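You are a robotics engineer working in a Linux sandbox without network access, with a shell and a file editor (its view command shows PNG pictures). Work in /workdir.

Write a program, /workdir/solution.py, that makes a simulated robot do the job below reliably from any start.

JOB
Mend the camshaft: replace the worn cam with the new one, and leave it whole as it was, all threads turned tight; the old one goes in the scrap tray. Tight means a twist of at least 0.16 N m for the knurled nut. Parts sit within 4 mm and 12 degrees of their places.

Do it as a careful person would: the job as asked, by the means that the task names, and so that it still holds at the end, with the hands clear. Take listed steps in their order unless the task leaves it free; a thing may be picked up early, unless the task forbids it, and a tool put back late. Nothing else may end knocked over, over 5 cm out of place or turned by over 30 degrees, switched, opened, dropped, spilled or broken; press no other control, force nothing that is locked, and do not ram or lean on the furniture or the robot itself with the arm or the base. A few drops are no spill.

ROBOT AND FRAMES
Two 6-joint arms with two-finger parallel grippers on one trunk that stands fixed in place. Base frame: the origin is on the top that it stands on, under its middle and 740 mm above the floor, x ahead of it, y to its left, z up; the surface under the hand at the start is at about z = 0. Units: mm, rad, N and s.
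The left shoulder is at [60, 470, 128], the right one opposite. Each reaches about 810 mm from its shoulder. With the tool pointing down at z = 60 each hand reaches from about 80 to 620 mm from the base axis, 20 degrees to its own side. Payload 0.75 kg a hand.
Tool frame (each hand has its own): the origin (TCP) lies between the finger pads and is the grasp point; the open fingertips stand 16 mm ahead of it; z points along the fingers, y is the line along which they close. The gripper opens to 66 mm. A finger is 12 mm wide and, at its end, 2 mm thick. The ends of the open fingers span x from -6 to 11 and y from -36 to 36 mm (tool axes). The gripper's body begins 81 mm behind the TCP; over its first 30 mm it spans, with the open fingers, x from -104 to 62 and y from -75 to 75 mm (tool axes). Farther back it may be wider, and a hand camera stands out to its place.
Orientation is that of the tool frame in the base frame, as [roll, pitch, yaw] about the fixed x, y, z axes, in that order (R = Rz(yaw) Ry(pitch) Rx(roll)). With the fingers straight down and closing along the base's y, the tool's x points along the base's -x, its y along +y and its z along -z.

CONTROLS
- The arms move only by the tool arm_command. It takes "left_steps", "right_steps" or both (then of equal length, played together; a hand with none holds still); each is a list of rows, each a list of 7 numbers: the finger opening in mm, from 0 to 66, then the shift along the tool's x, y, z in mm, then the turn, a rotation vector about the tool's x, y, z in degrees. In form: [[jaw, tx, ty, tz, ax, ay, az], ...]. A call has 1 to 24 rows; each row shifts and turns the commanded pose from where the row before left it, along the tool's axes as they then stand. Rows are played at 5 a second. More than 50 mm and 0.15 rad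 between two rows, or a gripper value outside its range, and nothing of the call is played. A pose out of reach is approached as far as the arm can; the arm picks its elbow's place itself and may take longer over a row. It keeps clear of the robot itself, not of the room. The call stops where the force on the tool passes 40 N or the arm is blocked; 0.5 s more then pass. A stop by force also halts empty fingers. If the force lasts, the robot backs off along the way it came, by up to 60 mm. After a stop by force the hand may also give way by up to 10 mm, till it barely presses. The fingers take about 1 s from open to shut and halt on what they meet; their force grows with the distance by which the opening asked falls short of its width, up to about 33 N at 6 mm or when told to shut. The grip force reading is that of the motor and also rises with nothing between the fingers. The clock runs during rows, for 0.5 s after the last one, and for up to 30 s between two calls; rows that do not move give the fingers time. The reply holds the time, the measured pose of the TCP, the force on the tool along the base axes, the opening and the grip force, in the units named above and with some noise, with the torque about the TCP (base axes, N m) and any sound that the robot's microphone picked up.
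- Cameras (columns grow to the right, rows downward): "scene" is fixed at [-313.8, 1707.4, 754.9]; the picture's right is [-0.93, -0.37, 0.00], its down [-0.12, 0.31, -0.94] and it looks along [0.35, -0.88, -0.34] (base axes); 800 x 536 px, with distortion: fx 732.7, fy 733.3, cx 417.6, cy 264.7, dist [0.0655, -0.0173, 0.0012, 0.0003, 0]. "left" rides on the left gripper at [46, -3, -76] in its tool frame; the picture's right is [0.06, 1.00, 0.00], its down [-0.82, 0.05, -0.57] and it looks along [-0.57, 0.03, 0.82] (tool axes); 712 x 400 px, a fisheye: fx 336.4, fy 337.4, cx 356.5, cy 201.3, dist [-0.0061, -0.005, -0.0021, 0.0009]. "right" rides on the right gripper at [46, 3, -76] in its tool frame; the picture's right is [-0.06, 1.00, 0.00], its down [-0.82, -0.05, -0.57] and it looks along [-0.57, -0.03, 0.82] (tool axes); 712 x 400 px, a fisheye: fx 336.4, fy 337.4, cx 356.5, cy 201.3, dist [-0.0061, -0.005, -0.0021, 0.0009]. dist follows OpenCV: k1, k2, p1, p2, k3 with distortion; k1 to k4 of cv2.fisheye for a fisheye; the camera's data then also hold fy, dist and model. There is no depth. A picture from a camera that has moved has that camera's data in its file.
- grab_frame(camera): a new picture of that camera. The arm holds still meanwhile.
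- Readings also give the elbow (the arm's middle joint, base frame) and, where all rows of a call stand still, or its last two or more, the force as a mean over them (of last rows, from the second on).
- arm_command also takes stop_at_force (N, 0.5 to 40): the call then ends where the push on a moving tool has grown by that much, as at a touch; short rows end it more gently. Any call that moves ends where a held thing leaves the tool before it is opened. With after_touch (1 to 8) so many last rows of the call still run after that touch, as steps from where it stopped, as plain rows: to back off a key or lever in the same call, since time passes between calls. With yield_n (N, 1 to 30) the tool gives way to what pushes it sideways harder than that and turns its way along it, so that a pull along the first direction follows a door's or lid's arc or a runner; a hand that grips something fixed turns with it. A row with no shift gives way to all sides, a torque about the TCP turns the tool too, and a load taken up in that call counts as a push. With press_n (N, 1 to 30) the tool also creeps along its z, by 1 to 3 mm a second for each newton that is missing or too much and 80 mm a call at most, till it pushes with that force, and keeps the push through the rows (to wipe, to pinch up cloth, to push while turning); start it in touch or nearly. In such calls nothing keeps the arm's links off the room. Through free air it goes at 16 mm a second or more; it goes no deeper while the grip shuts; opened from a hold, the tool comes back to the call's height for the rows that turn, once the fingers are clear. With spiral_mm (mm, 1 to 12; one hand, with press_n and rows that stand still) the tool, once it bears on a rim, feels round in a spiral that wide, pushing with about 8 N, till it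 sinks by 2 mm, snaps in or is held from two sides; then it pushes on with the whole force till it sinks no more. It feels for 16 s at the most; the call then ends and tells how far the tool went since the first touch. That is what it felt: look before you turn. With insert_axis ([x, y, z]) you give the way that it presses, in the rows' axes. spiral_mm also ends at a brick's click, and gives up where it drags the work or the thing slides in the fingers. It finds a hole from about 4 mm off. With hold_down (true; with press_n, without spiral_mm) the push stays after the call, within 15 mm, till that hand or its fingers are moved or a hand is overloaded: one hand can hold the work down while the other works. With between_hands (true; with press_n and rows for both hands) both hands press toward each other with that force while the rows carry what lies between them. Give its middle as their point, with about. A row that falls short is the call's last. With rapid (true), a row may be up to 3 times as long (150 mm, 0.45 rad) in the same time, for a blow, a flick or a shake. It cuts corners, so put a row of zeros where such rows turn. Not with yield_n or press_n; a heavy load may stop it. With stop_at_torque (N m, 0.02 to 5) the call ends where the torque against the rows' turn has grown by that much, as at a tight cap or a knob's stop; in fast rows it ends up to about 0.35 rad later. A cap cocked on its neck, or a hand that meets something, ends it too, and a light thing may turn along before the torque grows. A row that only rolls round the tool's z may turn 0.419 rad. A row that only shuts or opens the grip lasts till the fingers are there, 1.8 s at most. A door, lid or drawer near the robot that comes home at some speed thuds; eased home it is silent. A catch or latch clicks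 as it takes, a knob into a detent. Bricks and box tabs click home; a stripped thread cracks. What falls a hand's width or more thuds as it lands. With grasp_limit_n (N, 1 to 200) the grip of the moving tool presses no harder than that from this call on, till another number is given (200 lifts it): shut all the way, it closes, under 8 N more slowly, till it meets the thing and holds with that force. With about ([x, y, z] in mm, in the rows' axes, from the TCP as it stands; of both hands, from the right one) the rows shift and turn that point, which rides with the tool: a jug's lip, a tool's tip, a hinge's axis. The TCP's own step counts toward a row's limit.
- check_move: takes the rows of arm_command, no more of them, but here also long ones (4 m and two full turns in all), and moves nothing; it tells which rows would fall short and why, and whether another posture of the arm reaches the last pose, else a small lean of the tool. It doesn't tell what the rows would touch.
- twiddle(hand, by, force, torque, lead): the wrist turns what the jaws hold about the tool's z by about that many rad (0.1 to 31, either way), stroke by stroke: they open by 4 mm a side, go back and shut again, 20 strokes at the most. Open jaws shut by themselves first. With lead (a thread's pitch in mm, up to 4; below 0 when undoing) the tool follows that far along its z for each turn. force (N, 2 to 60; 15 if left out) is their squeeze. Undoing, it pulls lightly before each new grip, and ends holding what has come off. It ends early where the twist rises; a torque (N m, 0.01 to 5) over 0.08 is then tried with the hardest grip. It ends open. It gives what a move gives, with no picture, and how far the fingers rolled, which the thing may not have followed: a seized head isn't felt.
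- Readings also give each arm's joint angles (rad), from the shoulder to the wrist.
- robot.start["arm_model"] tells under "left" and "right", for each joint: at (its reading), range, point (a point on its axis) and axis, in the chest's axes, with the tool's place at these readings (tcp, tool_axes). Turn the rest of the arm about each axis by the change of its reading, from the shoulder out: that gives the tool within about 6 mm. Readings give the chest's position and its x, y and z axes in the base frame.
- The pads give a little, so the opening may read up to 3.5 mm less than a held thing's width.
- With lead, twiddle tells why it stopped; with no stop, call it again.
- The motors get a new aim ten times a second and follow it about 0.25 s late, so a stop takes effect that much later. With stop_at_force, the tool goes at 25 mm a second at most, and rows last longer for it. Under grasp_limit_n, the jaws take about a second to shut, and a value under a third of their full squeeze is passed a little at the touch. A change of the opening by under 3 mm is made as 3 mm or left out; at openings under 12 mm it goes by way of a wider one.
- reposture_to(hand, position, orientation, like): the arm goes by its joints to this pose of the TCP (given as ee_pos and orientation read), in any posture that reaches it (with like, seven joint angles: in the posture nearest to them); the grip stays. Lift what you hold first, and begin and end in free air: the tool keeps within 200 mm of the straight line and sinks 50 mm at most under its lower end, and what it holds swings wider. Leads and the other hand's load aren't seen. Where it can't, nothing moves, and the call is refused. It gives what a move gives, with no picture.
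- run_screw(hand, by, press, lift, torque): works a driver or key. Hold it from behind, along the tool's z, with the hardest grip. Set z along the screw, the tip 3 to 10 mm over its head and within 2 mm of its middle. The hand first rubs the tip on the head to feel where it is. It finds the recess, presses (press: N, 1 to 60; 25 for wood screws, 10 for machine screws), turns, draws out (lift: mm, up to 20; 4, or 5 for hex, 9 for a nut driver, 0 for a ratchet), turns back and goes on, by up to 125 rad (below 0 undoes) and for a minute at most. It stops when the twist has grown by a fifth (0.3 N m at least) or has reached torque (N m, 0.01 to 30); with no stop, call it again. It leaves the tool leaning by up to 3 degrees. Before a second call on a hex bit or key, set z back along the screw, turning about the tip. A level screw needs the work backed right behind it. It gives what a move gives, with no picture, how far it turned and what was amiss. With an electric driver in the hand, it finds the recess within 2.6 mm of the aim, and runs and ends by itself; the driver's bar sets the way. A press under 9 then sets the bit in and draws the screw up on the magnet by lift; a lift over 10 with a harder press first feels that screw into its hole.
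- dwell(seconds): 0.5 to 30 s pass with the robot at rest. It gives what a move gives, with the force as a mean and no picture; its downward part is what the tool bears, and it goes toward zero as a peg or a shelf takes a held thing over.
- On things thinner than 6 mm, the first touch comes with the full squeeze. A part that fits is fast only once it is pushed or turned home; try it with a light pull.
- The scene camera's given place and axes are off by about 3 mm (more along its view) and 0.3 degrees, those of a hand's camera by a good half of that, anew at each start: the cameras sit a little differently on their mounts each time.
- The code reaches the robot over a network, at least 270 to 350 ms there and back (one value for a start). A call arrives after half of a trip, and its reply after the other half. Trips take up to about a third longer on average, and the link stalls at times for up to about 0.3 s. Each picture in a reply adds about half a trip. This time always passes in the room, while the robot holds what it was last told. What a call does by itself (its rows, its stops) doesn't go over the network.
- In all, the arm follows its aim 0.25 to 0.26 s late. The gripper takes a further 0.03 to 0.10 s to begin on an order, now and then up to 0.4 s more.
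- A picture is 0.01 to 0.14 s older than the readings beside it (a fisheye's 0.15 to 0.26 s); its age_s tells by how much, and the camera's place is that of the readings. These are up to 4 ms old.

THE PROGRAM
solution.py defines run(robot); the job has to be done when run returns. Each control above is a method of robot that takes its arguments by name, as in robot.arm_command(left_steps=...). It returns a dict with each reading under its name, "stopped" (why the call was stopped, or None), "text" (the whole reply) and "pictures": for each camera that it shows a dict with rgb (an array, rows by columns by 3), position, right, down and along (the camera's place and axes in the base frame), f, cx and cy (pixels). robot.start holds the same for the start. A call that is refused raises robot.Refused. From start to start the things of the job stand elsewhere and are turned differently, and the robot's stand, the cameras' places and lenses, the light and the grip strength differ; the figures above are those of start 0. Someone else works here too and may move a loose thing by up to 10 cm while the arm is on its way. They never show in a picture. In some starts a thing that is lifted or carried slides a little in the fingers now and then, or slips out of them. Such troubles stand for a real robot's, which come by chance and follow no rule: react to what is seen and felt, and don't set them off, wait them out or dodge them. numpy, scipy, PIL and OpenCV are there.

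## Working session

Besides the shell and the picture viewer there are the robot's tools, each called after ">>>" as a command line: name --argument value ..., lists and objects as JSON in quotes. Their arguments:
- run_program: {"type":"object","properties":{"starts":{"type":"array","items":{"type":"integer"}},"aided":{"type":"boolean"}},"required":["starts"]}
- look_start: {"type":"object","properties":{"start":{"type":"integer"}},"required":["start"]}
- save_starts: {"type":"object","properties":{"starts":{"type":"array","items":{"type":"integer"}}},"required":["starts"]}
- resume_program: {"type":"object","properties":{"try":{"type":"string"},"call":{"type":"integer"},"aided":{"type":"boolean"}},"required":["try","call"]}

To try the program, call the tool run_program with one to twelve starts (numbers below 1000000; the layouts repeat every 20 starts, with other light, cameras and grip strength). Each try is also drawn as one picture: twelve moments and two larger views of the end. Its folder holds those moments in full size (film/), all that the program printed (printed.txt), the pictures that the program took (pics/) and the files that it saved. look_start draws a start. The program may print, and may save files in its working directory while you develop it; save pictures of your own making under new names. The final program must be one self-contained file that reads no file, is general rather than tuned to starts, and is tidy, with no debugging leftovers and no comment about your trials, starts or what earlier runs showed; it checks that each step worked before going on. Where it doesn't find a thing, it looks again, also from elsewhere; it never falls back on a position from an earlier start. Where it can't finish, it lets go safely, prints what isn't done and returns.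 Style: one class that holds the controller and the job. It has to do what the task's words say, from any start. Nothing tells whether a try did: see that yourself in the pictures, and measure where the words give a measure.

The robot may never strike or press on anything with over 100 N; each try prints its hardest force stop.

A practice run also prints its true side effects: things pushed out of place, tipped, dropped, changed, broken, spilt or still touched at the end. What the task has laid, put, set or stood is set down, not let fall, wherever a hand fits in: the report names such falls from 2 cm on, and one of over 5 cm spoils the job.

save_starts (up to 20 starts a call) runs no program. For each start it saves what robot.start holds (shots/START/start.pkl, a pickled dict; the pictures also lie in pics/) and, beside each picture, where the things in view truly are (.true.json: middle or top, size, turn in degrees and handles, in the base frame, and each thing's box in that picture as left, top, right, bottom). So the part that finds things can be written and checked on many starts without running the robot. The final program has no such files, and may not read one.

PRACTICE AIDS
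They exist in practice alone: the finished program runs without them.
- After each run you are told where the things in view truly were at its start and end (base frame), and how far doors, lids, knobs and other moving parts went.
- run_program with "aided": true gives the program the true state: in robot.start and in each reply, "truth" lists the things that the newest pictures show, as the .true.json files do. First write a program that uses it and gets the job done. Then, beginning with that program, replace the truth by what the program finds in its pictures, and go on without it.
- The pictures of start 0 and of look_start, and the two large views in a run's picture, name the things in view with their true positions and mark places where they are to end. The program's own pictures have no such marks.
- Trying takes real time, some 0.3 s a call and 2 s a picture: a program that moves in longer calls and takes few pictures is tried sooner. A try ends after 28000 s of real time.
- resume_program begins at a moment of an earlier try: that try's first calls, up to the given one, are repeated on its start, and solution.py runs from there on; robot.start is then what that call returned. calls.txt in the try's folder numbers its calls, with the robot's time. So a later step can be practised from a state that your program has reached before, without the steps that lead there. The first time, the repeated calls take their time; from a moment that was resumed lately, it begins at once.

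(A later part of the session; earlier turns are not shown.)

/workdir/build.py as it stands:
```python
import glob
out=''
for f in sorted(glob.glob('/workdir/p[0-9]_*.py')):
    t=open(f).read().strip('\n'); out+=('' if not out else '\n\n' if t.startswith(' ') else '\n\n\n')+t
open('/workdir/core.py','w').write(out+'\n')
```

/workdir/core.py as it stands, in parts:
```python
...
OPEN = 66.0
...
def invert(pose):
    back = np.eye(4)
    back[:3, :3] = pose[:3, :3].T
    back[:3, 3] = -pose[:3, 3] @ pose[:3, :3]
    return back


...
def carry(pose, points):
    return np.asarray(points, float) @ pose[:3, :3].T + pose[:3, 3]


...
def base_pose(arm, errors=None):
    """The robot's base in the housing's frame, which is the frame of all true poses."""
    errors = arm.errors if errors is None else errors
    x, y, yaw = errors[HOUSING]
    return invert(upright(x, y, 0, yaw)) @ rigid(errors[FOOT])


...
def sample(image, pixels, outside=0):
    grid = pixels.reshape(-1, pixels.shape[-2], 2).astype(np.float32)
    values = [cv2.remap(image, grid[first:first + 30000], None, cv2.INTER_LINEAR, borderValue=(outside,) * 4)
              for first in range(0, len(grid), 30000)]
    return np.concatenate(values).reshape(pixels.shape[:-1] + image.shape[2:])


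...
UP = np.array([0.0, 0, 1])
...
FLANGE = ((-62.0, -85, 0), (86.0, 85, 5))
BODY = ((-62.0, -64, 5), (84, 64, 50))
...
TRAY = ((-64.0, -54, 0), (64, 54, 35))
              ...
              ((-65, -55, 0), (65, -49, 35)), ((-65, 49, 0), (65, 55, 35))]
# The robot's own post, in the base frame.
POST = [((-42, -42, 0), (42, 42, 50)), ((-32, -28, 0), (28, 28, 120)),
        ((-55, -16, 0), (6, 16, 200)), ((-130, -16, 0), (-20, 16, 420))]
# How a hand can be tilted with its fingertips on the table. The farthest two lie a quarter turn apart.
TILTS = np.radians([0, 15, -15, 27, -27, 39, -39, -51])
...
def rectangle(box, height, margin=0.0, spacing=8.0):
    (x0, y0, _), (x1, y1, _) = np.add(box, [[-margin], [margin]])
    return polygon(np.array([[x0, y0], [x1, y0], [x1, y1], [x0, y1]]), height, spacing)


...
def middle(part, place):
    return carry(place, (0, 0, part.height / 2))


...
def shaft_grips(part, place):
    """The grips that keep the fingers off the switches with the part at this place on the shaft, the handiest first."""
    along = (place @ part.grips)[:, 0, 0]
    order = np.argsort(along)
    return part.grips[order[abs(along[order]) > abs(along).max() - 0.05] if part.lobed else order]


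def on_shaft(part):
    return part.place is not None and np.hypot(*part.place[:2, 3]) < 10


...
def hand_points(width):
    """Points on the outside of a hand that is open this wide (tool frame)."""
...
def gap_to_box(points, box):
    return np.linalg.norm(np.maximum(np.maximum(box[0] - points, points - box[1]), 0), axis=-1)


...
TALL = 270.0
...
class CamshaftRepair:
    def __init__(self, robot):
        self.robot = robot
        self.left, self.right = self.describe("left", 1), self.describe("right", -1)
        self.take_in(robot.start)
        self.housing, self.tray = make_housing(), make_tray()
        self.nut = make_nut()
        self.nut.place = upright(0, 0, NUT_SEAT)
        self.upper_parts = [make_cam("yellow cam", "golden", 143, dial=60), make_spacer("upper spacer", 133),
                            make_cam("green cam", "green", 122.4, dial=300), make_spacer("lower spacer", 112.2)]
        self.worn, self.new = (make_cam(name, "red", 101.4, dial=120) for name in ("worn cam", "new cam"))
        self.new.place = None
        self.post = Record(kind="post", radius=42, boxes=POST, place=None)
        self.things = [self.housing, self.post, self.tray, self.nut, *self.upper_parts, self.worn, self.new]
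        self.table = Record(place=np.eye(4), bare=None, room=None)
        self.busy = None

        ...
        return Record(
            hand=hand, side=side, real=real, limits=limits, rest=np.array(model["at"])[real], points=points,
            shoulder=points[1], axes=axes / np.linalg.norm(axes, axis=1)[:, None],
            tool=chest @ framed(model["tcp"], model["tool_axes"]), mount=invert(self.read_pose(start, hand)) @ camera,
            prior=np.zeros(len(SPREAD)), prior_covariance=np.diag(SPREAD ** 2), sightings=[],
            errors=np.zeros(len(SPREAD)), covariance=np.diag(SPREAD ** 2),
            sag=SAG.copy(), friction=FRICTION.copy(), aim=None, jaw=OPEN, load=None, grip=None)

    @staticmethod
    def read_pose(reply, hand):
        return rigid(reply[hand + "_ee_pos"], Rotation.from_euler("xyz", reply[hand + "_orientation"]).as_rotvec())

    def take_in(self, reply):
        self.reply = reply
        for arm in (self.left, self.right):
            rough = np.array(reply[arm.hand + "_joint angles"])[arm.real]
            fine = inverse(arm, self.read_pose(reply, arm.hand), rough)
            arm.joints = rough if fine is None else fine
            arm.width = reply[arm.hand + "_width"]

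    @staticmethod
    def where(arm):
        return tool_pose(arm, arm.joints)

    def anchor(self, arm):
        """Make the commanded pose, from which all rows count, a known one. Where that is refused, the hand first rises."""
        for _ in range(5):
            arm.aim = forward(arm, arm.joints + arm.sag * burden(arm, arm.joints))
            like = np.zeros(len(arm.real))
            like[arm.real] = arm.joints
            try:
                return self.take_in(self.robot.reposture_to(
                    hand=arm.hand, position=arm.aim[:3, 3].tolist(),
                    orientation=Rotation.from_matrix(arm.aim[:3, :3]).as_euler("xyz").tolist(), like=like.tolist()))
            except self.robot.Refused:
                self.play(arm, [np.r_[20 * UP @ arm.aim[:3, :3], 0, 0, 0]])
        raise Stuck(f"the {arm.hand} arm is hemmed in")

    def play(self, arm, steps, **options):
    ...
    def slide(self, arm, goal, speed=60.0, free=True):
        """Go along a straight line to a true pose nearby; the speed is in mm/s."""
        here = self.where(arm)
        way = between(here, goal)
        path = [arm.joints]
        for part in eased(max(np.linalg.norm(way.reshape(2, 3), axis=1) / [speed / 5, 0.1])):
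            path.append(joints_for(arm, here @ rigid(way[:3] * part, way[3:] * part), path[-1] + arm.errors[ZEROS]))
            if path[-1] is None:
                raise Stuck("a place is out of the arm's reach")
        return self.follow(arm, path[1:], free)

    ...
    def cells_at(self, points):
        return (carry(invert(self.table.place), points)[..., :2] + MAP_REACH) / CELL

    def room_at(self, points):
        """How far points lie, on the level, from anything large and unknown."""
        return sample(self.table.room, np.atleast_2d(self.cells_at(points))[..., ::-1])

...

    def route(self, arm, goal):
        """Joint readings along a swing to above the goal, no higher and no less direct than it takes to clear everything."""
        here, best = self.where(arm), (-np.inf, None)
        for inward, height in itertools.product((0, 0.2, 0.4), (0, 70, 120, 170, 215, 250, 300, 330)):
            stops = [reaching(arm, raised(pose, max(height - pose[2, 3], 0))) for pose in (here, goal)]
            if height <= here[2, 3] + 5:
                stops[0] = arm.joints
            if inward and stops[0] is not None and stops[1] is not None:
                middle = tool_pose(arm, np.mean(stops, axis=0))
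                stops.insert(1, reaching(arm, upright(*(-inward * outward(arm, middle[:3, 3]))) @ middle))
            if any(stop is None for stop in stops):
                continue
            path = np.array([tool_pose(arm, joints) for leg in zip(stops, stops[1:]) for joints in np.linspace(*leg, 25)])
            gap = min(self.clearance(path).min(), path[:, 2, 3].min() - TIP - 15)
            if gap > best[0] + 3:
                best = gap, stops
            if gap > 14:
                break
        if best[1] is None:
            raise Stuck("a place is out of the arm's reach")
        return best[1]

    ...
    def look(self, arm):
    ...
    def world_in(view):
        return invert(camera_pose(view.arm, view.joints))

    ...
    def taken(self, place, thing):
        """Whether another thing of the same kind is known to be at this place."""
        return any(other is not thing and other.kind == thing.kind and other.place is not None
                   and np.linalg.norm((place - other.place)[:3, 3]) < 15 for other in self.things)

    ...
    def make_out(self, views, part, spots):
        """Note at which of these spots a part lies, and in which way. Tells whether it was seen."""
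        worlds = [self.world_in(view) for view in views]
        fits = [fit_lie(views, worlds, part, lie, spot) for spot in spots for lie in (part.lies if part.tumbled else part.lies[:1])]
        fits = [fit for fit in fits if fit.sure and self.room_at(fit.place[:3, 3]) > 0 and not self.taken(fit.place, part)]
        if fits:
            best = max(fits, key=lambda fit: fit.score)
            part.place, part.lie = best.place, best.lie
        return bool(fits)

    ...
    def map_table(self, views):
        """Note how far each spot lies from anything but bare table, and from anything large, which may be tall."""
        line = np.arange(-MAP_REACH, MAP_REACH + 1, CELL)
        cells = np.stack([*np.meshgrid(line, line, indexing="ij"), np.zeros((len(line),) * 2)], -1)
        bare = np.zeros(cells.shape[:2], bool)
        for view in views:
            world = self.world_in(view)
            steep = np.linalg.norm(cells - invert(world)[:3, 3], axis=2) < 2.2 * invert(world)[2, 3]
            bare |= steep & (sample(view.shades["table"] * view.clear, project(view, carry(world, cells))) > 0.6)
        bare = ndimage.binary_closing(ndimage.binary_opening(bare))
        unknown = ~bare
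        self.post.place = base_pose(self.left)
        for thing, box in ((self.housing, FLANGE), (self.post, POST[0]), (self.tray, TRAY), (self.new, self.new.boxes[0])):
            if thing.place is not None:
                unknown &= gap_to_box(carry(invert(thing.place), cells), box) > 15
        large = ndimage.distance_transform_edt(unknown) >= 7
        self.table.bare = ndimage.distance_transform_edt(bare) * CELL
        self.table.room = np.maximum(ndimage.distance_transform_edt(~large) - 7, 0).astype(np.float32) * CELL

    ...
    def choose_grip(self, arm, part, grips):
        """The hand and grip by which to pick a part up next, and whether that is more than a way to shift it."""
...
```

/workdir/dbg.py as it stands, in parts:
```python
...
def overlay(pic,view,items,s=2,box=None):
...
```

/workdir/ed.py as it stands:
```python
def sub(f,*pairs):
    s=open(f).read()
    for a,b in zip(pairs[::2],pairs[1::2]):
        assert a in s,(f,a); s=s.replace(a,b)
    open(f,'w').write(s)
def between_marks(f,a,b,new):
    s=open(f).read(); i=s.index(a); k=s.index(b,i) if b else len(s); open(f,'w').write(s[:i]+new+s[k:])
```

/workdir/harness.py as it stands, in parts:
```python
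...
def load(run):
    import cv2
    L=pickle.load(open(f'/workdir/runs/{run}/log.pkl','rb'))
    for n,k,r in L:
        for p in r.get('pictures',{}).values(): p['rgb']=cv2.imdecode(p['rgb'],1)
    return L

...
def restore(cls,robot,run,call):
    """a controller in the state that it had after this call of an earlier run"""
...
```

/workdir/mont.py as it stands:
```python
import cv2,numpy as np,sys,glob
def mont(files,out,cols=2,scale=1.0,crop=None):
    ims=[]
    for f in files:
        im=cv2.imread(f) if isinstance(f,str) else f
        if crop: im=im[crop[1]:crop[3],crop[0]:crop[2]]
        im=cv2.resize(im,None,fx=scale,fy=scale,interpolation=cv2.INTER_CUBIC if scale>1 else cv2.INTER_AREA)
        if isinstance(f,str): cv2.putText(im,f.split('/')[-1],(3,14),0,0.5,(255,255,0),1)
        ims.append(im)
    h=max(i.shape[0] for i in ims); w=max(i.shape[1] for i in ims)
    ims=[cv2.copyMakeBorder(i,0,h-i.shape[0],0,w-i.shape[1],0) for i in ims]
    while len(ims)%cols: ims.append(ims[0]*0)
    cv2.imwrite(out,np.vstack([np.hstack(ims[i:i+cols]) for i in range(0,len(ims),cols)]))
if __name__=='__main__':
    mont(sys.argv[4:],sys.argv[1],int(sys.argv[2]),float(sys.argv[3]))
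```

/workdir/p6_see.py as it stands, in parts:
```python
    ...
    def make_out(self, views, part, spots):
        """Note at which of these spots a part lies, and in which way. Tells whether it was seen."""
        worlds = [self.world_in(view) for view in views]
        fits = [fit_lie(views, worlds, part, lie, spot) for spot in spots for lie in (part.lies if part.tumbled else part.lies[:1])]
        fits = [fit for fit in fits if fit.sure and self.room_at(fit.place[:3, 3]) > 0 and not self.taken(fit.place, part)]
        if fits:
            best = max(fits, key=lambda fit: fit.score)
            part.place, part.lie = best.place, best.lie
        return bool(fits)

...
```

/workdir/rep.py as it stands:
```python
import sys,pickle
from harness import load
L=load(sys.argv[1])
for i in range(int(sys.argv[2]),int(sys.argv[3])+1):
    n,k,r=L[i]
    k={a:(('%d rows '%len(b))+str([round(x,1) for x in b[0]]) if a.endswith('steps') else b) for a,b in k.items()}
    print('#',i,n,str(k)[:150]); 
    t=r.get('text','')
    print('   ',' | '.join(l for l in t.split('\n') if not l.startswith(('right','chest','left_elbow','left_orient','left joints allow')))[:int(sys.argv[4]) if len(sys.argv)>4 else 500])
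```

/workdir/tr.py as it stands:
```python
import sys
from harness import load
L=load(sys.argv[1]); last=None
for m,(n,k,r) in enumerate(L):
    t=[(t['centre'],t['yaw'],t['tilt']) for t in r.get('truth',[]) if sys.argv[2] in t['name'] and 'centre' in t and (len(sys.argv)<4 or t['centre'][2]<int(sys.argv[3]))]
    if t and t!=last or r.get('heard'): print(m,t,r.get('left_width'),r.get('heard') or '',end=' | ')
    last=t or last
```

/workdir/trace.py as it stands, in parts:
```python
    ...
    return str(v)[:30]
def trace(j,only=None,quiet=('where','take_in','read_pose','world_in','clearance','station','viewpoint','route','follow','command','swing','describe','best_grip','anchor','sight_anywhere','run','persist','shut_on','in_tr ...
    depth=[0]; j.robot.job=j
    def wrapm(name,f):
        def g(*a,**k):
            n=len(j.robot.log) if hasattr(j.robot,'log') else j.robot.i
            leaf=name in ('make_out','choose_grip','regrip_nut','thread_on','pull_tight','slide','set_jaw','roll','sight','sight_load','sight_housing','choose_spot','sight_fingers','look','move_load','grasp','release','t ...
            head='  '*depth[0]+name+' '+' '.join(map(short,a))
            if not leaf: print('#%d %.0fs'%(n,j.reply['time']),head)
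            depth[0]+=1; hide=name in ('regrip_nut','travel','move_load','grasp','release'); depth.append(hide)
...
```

```bash
cd /workdir && awk '/^#9[0-9]/' runs/034_start348/out.txt | cut -c1-170; python3 rep.py 034_start348 95 98 420; for s in 348 550; do grep -B5 -A6 find_again runs/034_start$s/out.txt | cut -c1-170; done; python3 tr.py 034_start146 worn | cut -c200-1200; echo;  python3 tr.py 034_start146 nut 100| cut -c1-700
```

```text
#90     grasp left yellow cam (-2 2 17.5 150) -> True w 44.9
#91     move_load left (0 0 0.0 -120) 190.0 50 False -> 1.5 [-0.1  0.3  1.5][ 0.  -0.2  0.2] F[ 1  0 -4]
#92 192s   set_down left
#92     choose_spot left None None -> (-120 225 0.0 120) 
#92     travel left (-120 222 117.5 -90) -> None [-2.2 -2.4 -0.7][-0.1  0.  -0.1]
#95       sight_load view -> None [ 3.4  0.1 14.9][  0.3   0.3 150.1] fit 72 0.86 [ 0.9 -0.2  2.6][-0.3 -0.2 -0.1]
#95 198s     lay left (-120 225 0.0 120)
#95       move_load left (-120 225 0.0 120) 13.1 120 -> 0.3 [0.1 1.8 0.3][-0.2 -0.2 -0.3] F[-1  1  2]
#96       move_load left (-120 225 0.0 120) 0.1 40 False -> 3.2 [-0.1  2.3  3.2][-0.1 -0.  -0.8] F[ 2  9 29]
#97       release left -> None 
#99       slide left (-117 220 63.5 -91) 100 -> True [-1.3  0.1 -0.3][ 0.1 -0.3  0.3] F[-1 -2 -5]
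# 95 arm_command {'left_steps': '6 rows [0.0, -1.2, -1.5, 10.4, -0.1, 0.1, -0.2]'}
    time: 201.1 | left_ee_pos: [19.5, 260.6, 28.6] | left_contact_force: [-1.0, 0.6, 2.4] | left_torque: [0.17, -0.08, -0.02] | left_width: 44.9 | left_finger_force: 33.1 | left_joint angles: [1.735, -0.227, 0.0, 2.552, 0.04, 0.796, 0.175]
# 96 arm_command {'left_steps': '4 rows [0.0, -0.4, -0.5, 2.9, -0.1, 0.2, -0.1]'}
    time: 202.8 | left_ee_pos: [19.4, 260.1, 18.6] | left_contact_force: [1.6, 8.9, 28.6] | left_torque: [0.63, 0.06, -0.14] | left_width: 44.9 | left_finger_force: 33.5 | left_joint angles: [1.737, -0.195, 0.0, 2.569, 0.04, 0.744, 0.169]
# 97 arm_command {'left_steps': '1 rows [58.9, 0.0, 0.0, 0.0, 0.0, 0.0, 0.0]'}
    time: 203.8 | left_ee_pos: [24.7, 259.9, 18.7] | left_contact_force: [-0.6, 0.5, -1.1] | left_mean force: [2.75, 9.09, 31.66] | left_torque: [0.03, -0.09, 0.0] | left_width: 55.0 | left_finger_force: 0.0 | left_joint angles: [1.719, -0.199, 0.0, 2.571, 0.03, 0.744, 0.148] | stops so far: 1, the hardest at 53 N | stopped in row 1 (left hand): the force on the tool passed its limit at 53 N (the readings are from after 
# 98 reposture_to {'hand': 'left', 'position': [24.35440024506454, 255.66899246995018, 22.621302352534656], 'orientation': [-3.1144815547464235, 0.037018102215316206, 1
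    time: 204.8 | left_ee_pos: [25.0, 260.4, 18.8] | left_contact_force: [-0.9, 2.9, -1.4] | left_torque: [-0.16, 0.0, -0.04] | left_width: 48.0 | left_finger_force: 0.0 | left_joint angles: [1.717, -0.199, 0.0, 2.571, 0.031, 0.747, 0.143] | stops so far: 1, the hardest at 53 N
#197       sight views new cam (196 -15 -0.7 -30) 30 -> True  fit 68 0.91 [-1.1  0.1 -0.3][-0.1 -0.   1. ](192 -14 -1.0 -29)
#197       slide left (195 -14 35.5 1) 120 -> True [1.7 0.4 1. ][-0.1  0.2  0.3] F[-1  2  2]
#198       slide left (195 -14 16.5 1) 50 -> True [ 1.1 -0.4 -0.3][-0.2  0.2  0.2] F[ 0 -2  4]
#199       grasp left new cam (2 1 17.5 30) -> False w 66.0
#201       slide left (195 -14 56.5 1) -> True [-0.  -1.   1.4][-0.   0.1 -0.2] F[ 1 -2 -4]
#202 404s       find_again left new cam
#202 404s         examine left new cam
#202           travel left (168 25 170.0 -58) -> None [0.9 1.4 1.5][ 0.  -0.1  0.1]
#204           travel left (148 -22 100.0 11) -> None [ 0.7 -1.1  0.2][-0.   0.   0.1]
#207           make_out views new cam views -> False -131/0.09/0.07 -130/0.07/0.08 -110/0.09/0.07 -120/0.07/0.08 -118/0.07/0.08
#207 411s         search new cam
#207           travel left (155 46 230.0 -58) -> None [-1.1 -1.1 -1.1][-0.1 -0.2  0.2]
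#177       sight views new cam (139 -185 -0.0 -88) 30 -> True  fit 71 0.91 [-0.1 -1.   0.1][ 0.  -0.2  5.6](139 -186 0.1 -88)
#177       slide right (139 -183 36.6 92) 120 -> True [ 1.1 -0.4  1.5][-0.   0.1 -0.1] F[-1 -1  2]
#178       slide right (139 -183 17.6 92) 50 -> True [-0.1  0.2 -0.2][-0.1  0.1  0.3] F[2 2 3]
#179       grasp right new cam (-3 -0 17.5 -180) -> False w 65.4
#181       slide right (139 -183 57.6 92) -> True [0.  0.8 0. ][0.1 0.1 0.1] F[ 2  1 -5]
#182 373s       find_again right new cam
#182 373s         examine right new cam
#182           travel right (109 -219 100.0 48) -> None [-1.4 -0.2  0.3][ 0.2 -0.1 -0. ]
#184           travel right (159 -226 100.0 117) -> None [0.3 1.  0.4][-0.1 -0.1  0.1]
#186           make_out views new cam views -> False -162/0.05/0.00 -121/0.05/0.07 -141/0.04/0.00 -113/0.08/0.04 -112/0.11/0.04
#186 379s         search new cam
#186           travel right (92 -238 230.0 48) -> None [ 0.2 -0.3 -1.2][ 0.1 -0.5  0.1]
0, 205.0], 27.0, 0)] 44.7  | 151 [([130.0, 94.0, 207.0], -151.0, 1)] 44.7  | 152 [([128.0, 94.0, 207.0], -153.0, 1)] 44.7  | 153 [([128.0, 94.0, 108.0], -153.0, 0)] 44.7  | 154 [([128.0, 94.0, 107.0], -153.0, 0)] None  | 155 [([128.0, 93.0, 17.0], -150.0, 1)] 44.7  | 156 [([128.0, 93.0, 6.0], -149.0, 1)] 44.7  | 157 [([128.0, 93.0, 6.0], -149.0, 0)] 58.8  | 164 [([98.0, 37.0, 6.0], -148.0, 0)] 58.8  | 195 [([98.0, 39.0, 6.0], -148.0, 0)] 44.7  | 196 [([97.0, 38.0, 45.0], -148.0, 0)] 44.7  | 197 [([96.0, 39.0, 157.0], -148.0, 0)] 44.7  | 198 [([145.0, 85.0, 155.0], 19.0, 6)] 44.7  | 199 [([146.0, 87.0, 158.0], 30.0, 1)] 44.7  | 200 [([146.0, 85.0, 107.0], 30.0, 1)] 44.7  | 201 [([147.0, 85.0, 106.0], 30.0, 1)] None  | 202 [([147.0, 84.0, 19.0], 30.0, 0)] 44.7  | 203 [([147.0, 84.0, 6.0], 30.0, 1)] 44.7  | 204 [([147.0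, 84.0, 6.0], 30.0, 0)] 58.6  | 212 [([147.0, 86.0, 6.0], 29.0, 0)] 58.8  | 213 [([147.0, 85.0, 43.0], 29.0, 0)] 58.8  | 214 [([147.0, 86.0, 205.0], 29.0, 14)] 58.8  | 215 [

80 [([205.0, 240.0, 21.0], 137.0, 0)] 32.3  | 81 [([205.0, 239.0, 9.0], 137.0, 0)] 32.3  | 384 [([206.0, 238.0, 9.0], 137.0, 0)] 32.3  | 385 [([207.0, 236.0, 47.0], 138.0, 1)] 32.3  | 388 [([155.0, 210.0, 24.0], 75.0, 0)] 32.3  | 389 [([155.0, 208.0, 11.0], 75.0, 0)] 32.3  | 390 [([155.0, 209.0, 9.0], 75.0, 0)] 46.2  | 396 [([156.0, 209.0, 9.0], 75.0, 0)] 32.3  | 397 [([154.0, 207.0, 48.0], 75.0, 0)] 32.3  | 
```

```bash
cd /workdir && grep -n "False)" p[5-9]_*.py | cut -c1-170; grep -n "free" p[5-9]_*.py | cut -c1-150; python3 - <<'E'
from dbg import *
from harness import load,restore
import pickle
# draw the robot's boxes into pictures that show the arm bases
BASES=[((-45,368,0),(162,572,16)),((-5,405,0),(125,535,200)),((-150,415,0),(0,525,75))]
ims=[]
for run,idx in (('034_start39',240),('034_start39',245),('034_start954',None),('034_start348',None)):
    L=load(run); S=pickle.load(open(f'runs/{run}/states.pkl','rb'))
    class R: start=L[0][2]
    ms=[m for m,(n,k,r) in enumerate(L) if n=='grab_frame' and k['camera']=='left' and m-1 in S and m>20]
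    def sc(m):
        p=L[m][2]['pictures']['left']; d=np.array([0,470,40])-p['position']; return -d@p['along']/np.linalg.norm(d)
    m=idx if idx and L[idx][0]=='grab_frame' else min(ms,key=sc)
    j=restore(CamshaftRepair,R,run,m-1); j.robot=Record(grab_frame=lambda camera:L[m][2]); v=j.look(j.left); w=j.world_in(v)@base_pose(j.left)
    items=[(w,rectangle(b,z,spacing=5)[0],c) for b,c in zip(BASES,((0,0,255),(0,255,0),(255,128,0))) for z in (b[1][2],)]
    ims.append(overlay(L[m][2]['pictures']['left'],v,items,1))
mont(ims,'v/a.png',2)
E
```

```text
p7_hand.py:115:        rests = self.move_load(arm, place, lowest - 1, 40, False) < 7
p7_hand.py:142:        options += [(hand, grips_on(part, part.place, tilts), False) for tilts in (TILTS[:1], TILTS[1:]) for hand in hands]
p8_shaft.py:29:        self.slide(arm, place @ grip, 40, False)
p8_shaft.py:58:                if self.move_load(arm, upright(0, 0, 0, heading(place)), ABOVE_STUD, 50, False) > -10:
p8_shaft.py:70:            self.move_load(self.left, place, rim - 10, 25, False)
p8_shaft.py:84:                seated = seated and self.thread_on(place, HEX_TOP) and self.move_load(arm, place, seat - 1, 40, False) < 5
p8_shaft.py:88:            self.move_load(arm, place, ABOVE_STUD, 50, False)
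p8_shaft.py:131:                self.slide(arm, raised(here, 10), 30, False)
p8_shaft.py:136:                self.slide(arm, here, 30, False)
p5_ctrl.py:9:# A part's underside is free of the shaft at this height.
p5_ctrl.py:113:    def follow(self, arm, path, free=True):
p5_ctrl.py:116:        What a hand misses by in free air corrects the figures for these.
p5_ctrl.py:128:        if done and free:
p5_ctrl.py:140:    def slide(self, arm, goal, speed=60.0, free=True):
p5_ctrl.py:149:        return self.follow(arm, path[1:], free)
p5_ctrl.py:203:        """Take a hand to a pose in free air, with the other hand out of its way."""
p7_hand.py:44:        """A free place for the held part; if a taker is named, one where that hand can get it by this grip."""
p7_hand.py:46:        free = np.argwhere(self.table.bare[::3, ::3, None] > 45) * 3 * CELL - [MAP_REACH, MAP_REACH, 0]
p7_hand.py:47:        spots = carry(self.table.place, free)[:, :2]
p7_hand.py:62:        raise Stuck(f"there is no free place for the {part.name}")
p7_hand.py:82:    def move_load(self, arm, place, height, speed=60.0, free=True):
p7_hand.py:84:        self.slide(arm, raised(place, height - place[2, 3]) @ invert(arm.grip), speed, free)
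p7_hand.py:122:        """Put the held part on a free spot of the table."""
p8_shaft.py:116:        """Turn the gripped nut, and keep count of its height. Tells whether it turned freely all the way."""
p8_shaft.py:118:        free = self.roll(reading, **options)
p8_shaft.py:121:        return free
```

View /workdir/v/a.png

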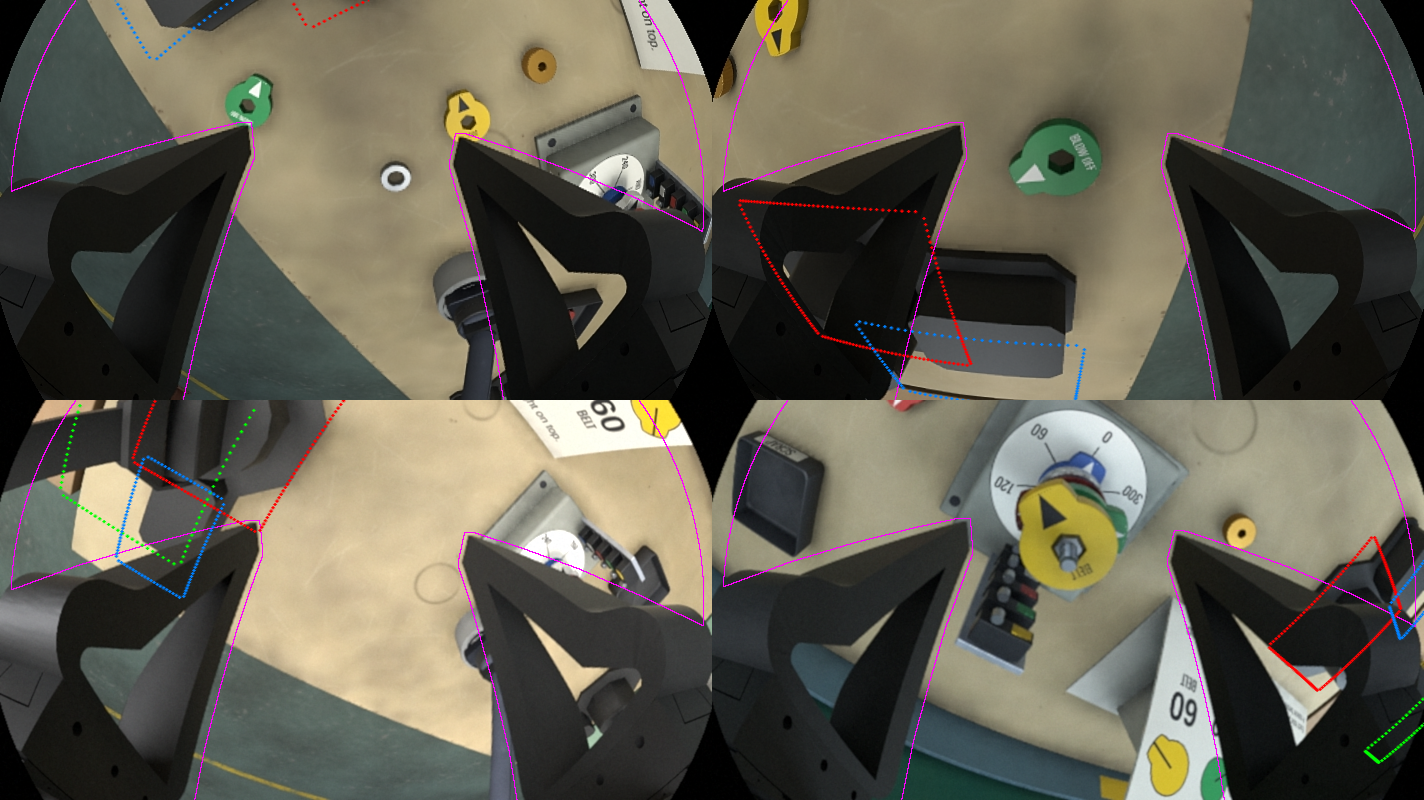

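```bash
cd /workdir && python3 - <<'E'
from ed import *
sub('p4_shapes.py','''# The robot's own post, in the base frame.
POST = [((-42, -42, 0), (42, 42, 50)), ((-32, -28, 0), (28, 28, 120)),
        ((-55, -16, 0), (6, 16, 200)), ((-130, -16, 0), (-20, 16, 420))]
''','''# The robot's own post and the feet of its arms, in the base frame.
STAND = [((-42, -42, 0), (42, 42, 50)), ((-32, -28, 0), (28, 28, 120)),
         ((-55, -16, 0), (6, 16, 200)), ((-130, -16, 0), (-20, 16, 420)),
         *(((back, y - half, 0), (front, y + half, top)) for y in (470, -470)
           for back, front, half, top in ((-40, 160, 98, 16), (-5, 125, 65, 200), (-135, 0, 55, 55)))]
''')
sub('p5_ctrl.py','self.post = Record(kind="post", radius=42, boxes=POST, place=None)','self.stand = Record(kind="stand", radius=42, boxes=STAND, place=None)',
'self.housing, self.post, self.tray','self.housing, self.stand, self.tray',
'def follow(self, arm, path, free=True):','def follow(self, arm, path):',
'if done and free:','if done and not self.pressing(arm):',
'def slide(self, arm, goal, speed=60.0, free=True):','def slide(self, arm, goal, speed=60.0):',
'''the speed is in mm/s."""''','''the speed is in mm/s. A hand that ends up pressing eases off."""''',
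'''        return self.follow(arm, path[1:], free)
''','''        done = self.follow(arm, path[1:])
        if self.pressing(arm):
            self.follow(arm, [arm.joints])
        return done
''',
'''    def anchor(self''','''    def pressing(self, arm):
        return np.linalg.norm(self.reply[arm.hand + "_contact_force"]) > 15

    def anchor(self''')
between_marks('p5_ctrl.py','    def room_at','    def route','''    @staticmethod
    def floor_at(place):
        """The height of what a part at this place rests on."""
        return max(high[2] * (gap_to_box(place[:3, 3] * [1, 1, 0] + low[2] * UP, (low, high)) == 0) for low, high in (FLANGE, BODY))

    def gaps(self, points, but=None):
        """How far points lie from everything on the table but a part and what that rests on."""
        floor = self.floor_at(but.place) if but else 0
        gaps = [np.hypot(sample(self.table.room, self.cells_at(points)[..., ::-1]), np.maximum(points[..., 2] - TALL, 0))]
        for thing in self.things:
            if thing.place is not None and thing is not but and not (on_shaft(thing) and thing is not self.housing):
                local = carry(invert(thing.place), points)
                # The flange is so low that a finger which comes down on it can still grip.
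                gaps += [np.maximum(gap_to_box(local, box), 2 * (box is FLANGE))
                         for box in thing.boxes if thing is not self.housing or box[1][2] > floor]
        return np.min(gaps, axis=0)

    def clearance(self, poses, width=OPEN, but=None):
        """For each pose of a hand, its least gap."""
        poses = np.reshape(poses, (-1, 4, 4))
        return self.gaps(hand_points(width) @ poses[:, :3, :3].transpose(0, 2, 1) + poses[:, None, :3, 3], but).min(1)

''')
sub('p6_see.py','self.room_at(fit.place[:3, 3]) > 0 and not self.taken(fit.place, part)]','self.gaps(middle(part, fit.place)[None], part)[0] > 0]',
'''        unknown = ~bare
        self.post.place = base_pose(self.left)
        for thing, box in ((self.housing, FLANGE), (self.post, POST[0]), (self.tray, TRAY), (self.new, self.new.boxes[0])):
''','''        self.stand.place = base_pose(self.left)
        unknown = ~bare & (carry(invert(self.stand.place), cells)[..., 0] > 0)
        known = [(self.housing, FLANGE), (self.tray, TRAY), (self.new, self.new.boxes[0]), *((self.stand, box) for box in STAND)]
        for thing, box in known:
''',
'and from anything large, which may be tall.','and from anything large ahead of the robot, which may be tall.')
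sub('p7_hand.py','lowest - 1, 40, False)','lowest - 1, 40)','speed=60.0, free=True)','speed=60.0)','speed, free)','speed)')
sub('p8_shaft.py',', 40, False)',', 40)',', 50, False)',', 50)',', 25, False)',', 25)',', 30, False)',', 30)')
sub('trace.py',"'room_at',","'gaps','pressing',")
sub('t9.py','j.post','j.stand')
E
python3 build.py; grep -n "post\|POST" core.py | cut -c1-120; python3 - <<'E'
from t9 import *
for run in ('034_start39',):
    L=load(run); S=pickle.load(open(f'runs/{run}/states.pkl','rb'))
    class R: start=L[0][2]
    j=restore(CamshaftRepair,R,run,29); views=[]
    for m in range(3,30):
        if L[m][0]=='grab_frame':
            a=getattr(j,L[m][1]['camera']); j.take_in(L[m-1][2]); j.robot=Record(grab_frame=lambda camera:L[m][2]); views.append(j.look(a))
    j.map_table(views); t=j.table
    im=np.dstack([(t.bare>0)*160,(t.bare>0)*160,(t.room==0)*200]).astype(np.uint8)[::-1,::-1]
    cv2.imwrite('v/a.png',cv2.resize(im,None,fx=2,fy=2,interpolation=0))
    j=restore(CamshaftRepair,R,run,245); j.table.room=t.room
    p=j.upper_parts[2]; h,g,w=j.choose_grip(j.left,p,shaft_grips(p,p.seat)); print(h.hand,w,j.clearance(p.place@g,66,p))
E
```

```text
152:    behind_the_post = goal[0, 3] < arm.shoulder[0] and goal[1, 3] * arm.side < 0
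153:    if behind_the_post:
180:    postures = [joints_for(arm, raised(pose, height)) for height in (0, 45)]
182:               for joints in postures)
192:    """The share of its usual sag and friction that each joint has in this posture."""
502:# The robot's own post and the feet of its arms, in the base frame.
899:                return self.take_in(self.robot.reposture_to(Traceback (most recent call last):
  File "<stdin>", line 8, in <module>
  File "/workdir/core.py", line 880, in take_in
    rough = np.array(reply[arm.hand + "_joint angles"])[arm.real]
                     ~~~~~^^^^^^^^^^^^^^^^^^^^^^^^^^^^
KeyError: 'left_joint angles'
```

View /workdir/v/a.png

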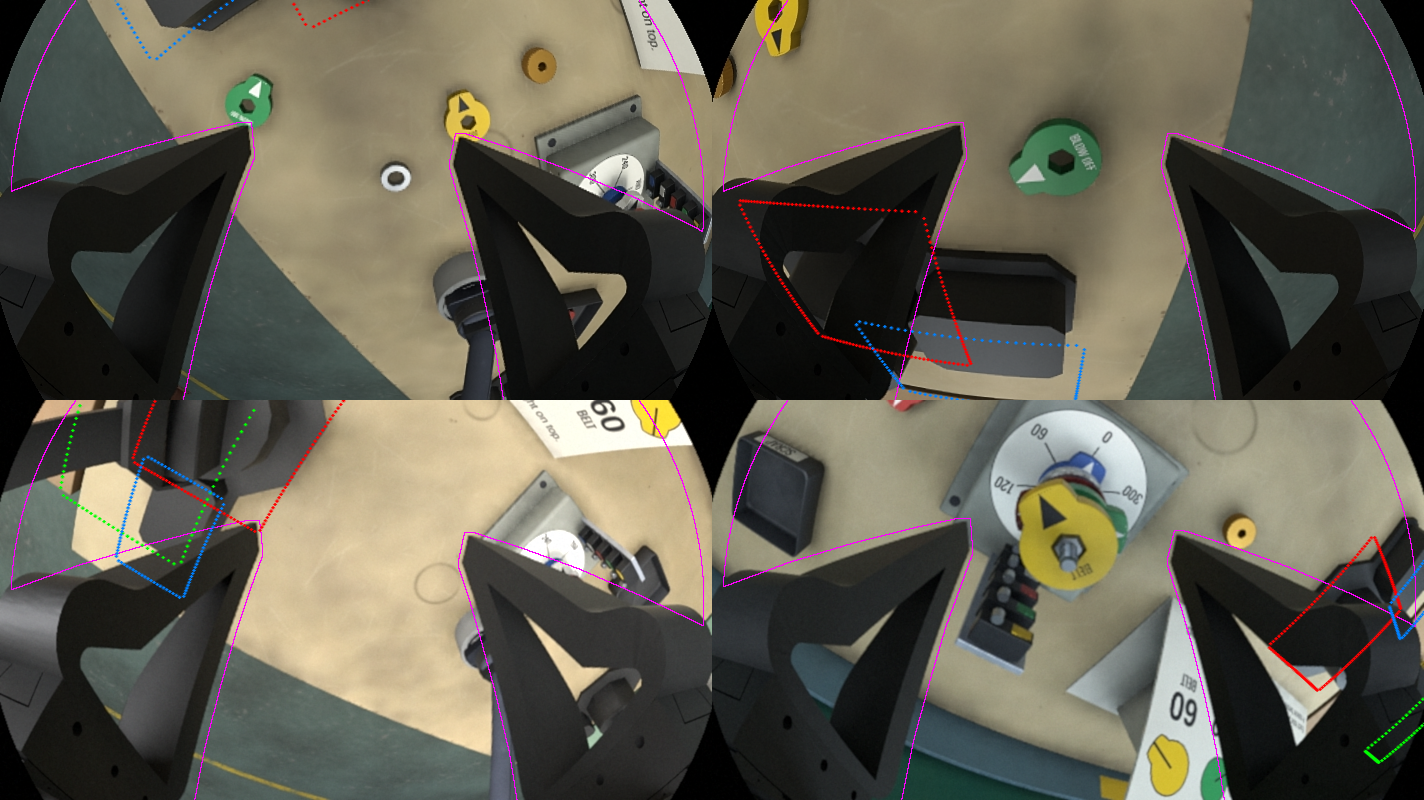

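```bash
cd /workdir && python3 - <<'E'
from ed import *
sub('p6_see.py','''        fits = [fit for fit in fits if fit.sure and self.gaps(middle(part, fit.place)[None], part)[0] > 0]
''','''        fits = [fit for fit in fits
                if fit.sure and not self.taken(fit.place, part) and self.gaps(middle(part, fit.place)[None], part)[0] > 0]
''')
E
python3 build.py; python3 - <<'E'
from t9 import *
for run in ('034_start39',):
    L=load(run); S=pickle.load(open(f'runs/{run}/states.pkl','rb'))
    class R: start=L[0][2]
    j=restore(CamshaftRepair,R,run,29); views=[]
    for m in range(3,30):
        if L[m][0]=='grab_frame':
            a=getattr(j,L[m][1]['camera']); j.robot=Record(grab_frame=lambda camera:L[m][2]); views.append(j.look(a))
    j.map_table(views); t=j.table
    for r in (t.room==0)[::-8,::-4][5:26]: print(''.join('#' if x else '.' for x in r))
    j=restore(CamshaftRepair,R,run,245); j.table.room=t.room
    p=j.upper_parts[2]; h,g,w=j.choose_grip(j.left,p,shaft_grips(p,p.seat)); print(h.hand,w,j.clearance(p.place@g,66,p))
E
```

```text
#############################################################
##############...........................................####
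############.................................................
#############......###.......................................
#######################......................................
########################.....................................
########################.....................................
########################.....................................
###################..........................................
#########....................................................
###..........................................................
.............................................................
.............................................................
######.......................................................
######.......................................................
.............................................................
.............................................................
.............................................................
.............................................................
.............................................................
.............................................................
left True [32.42]
```

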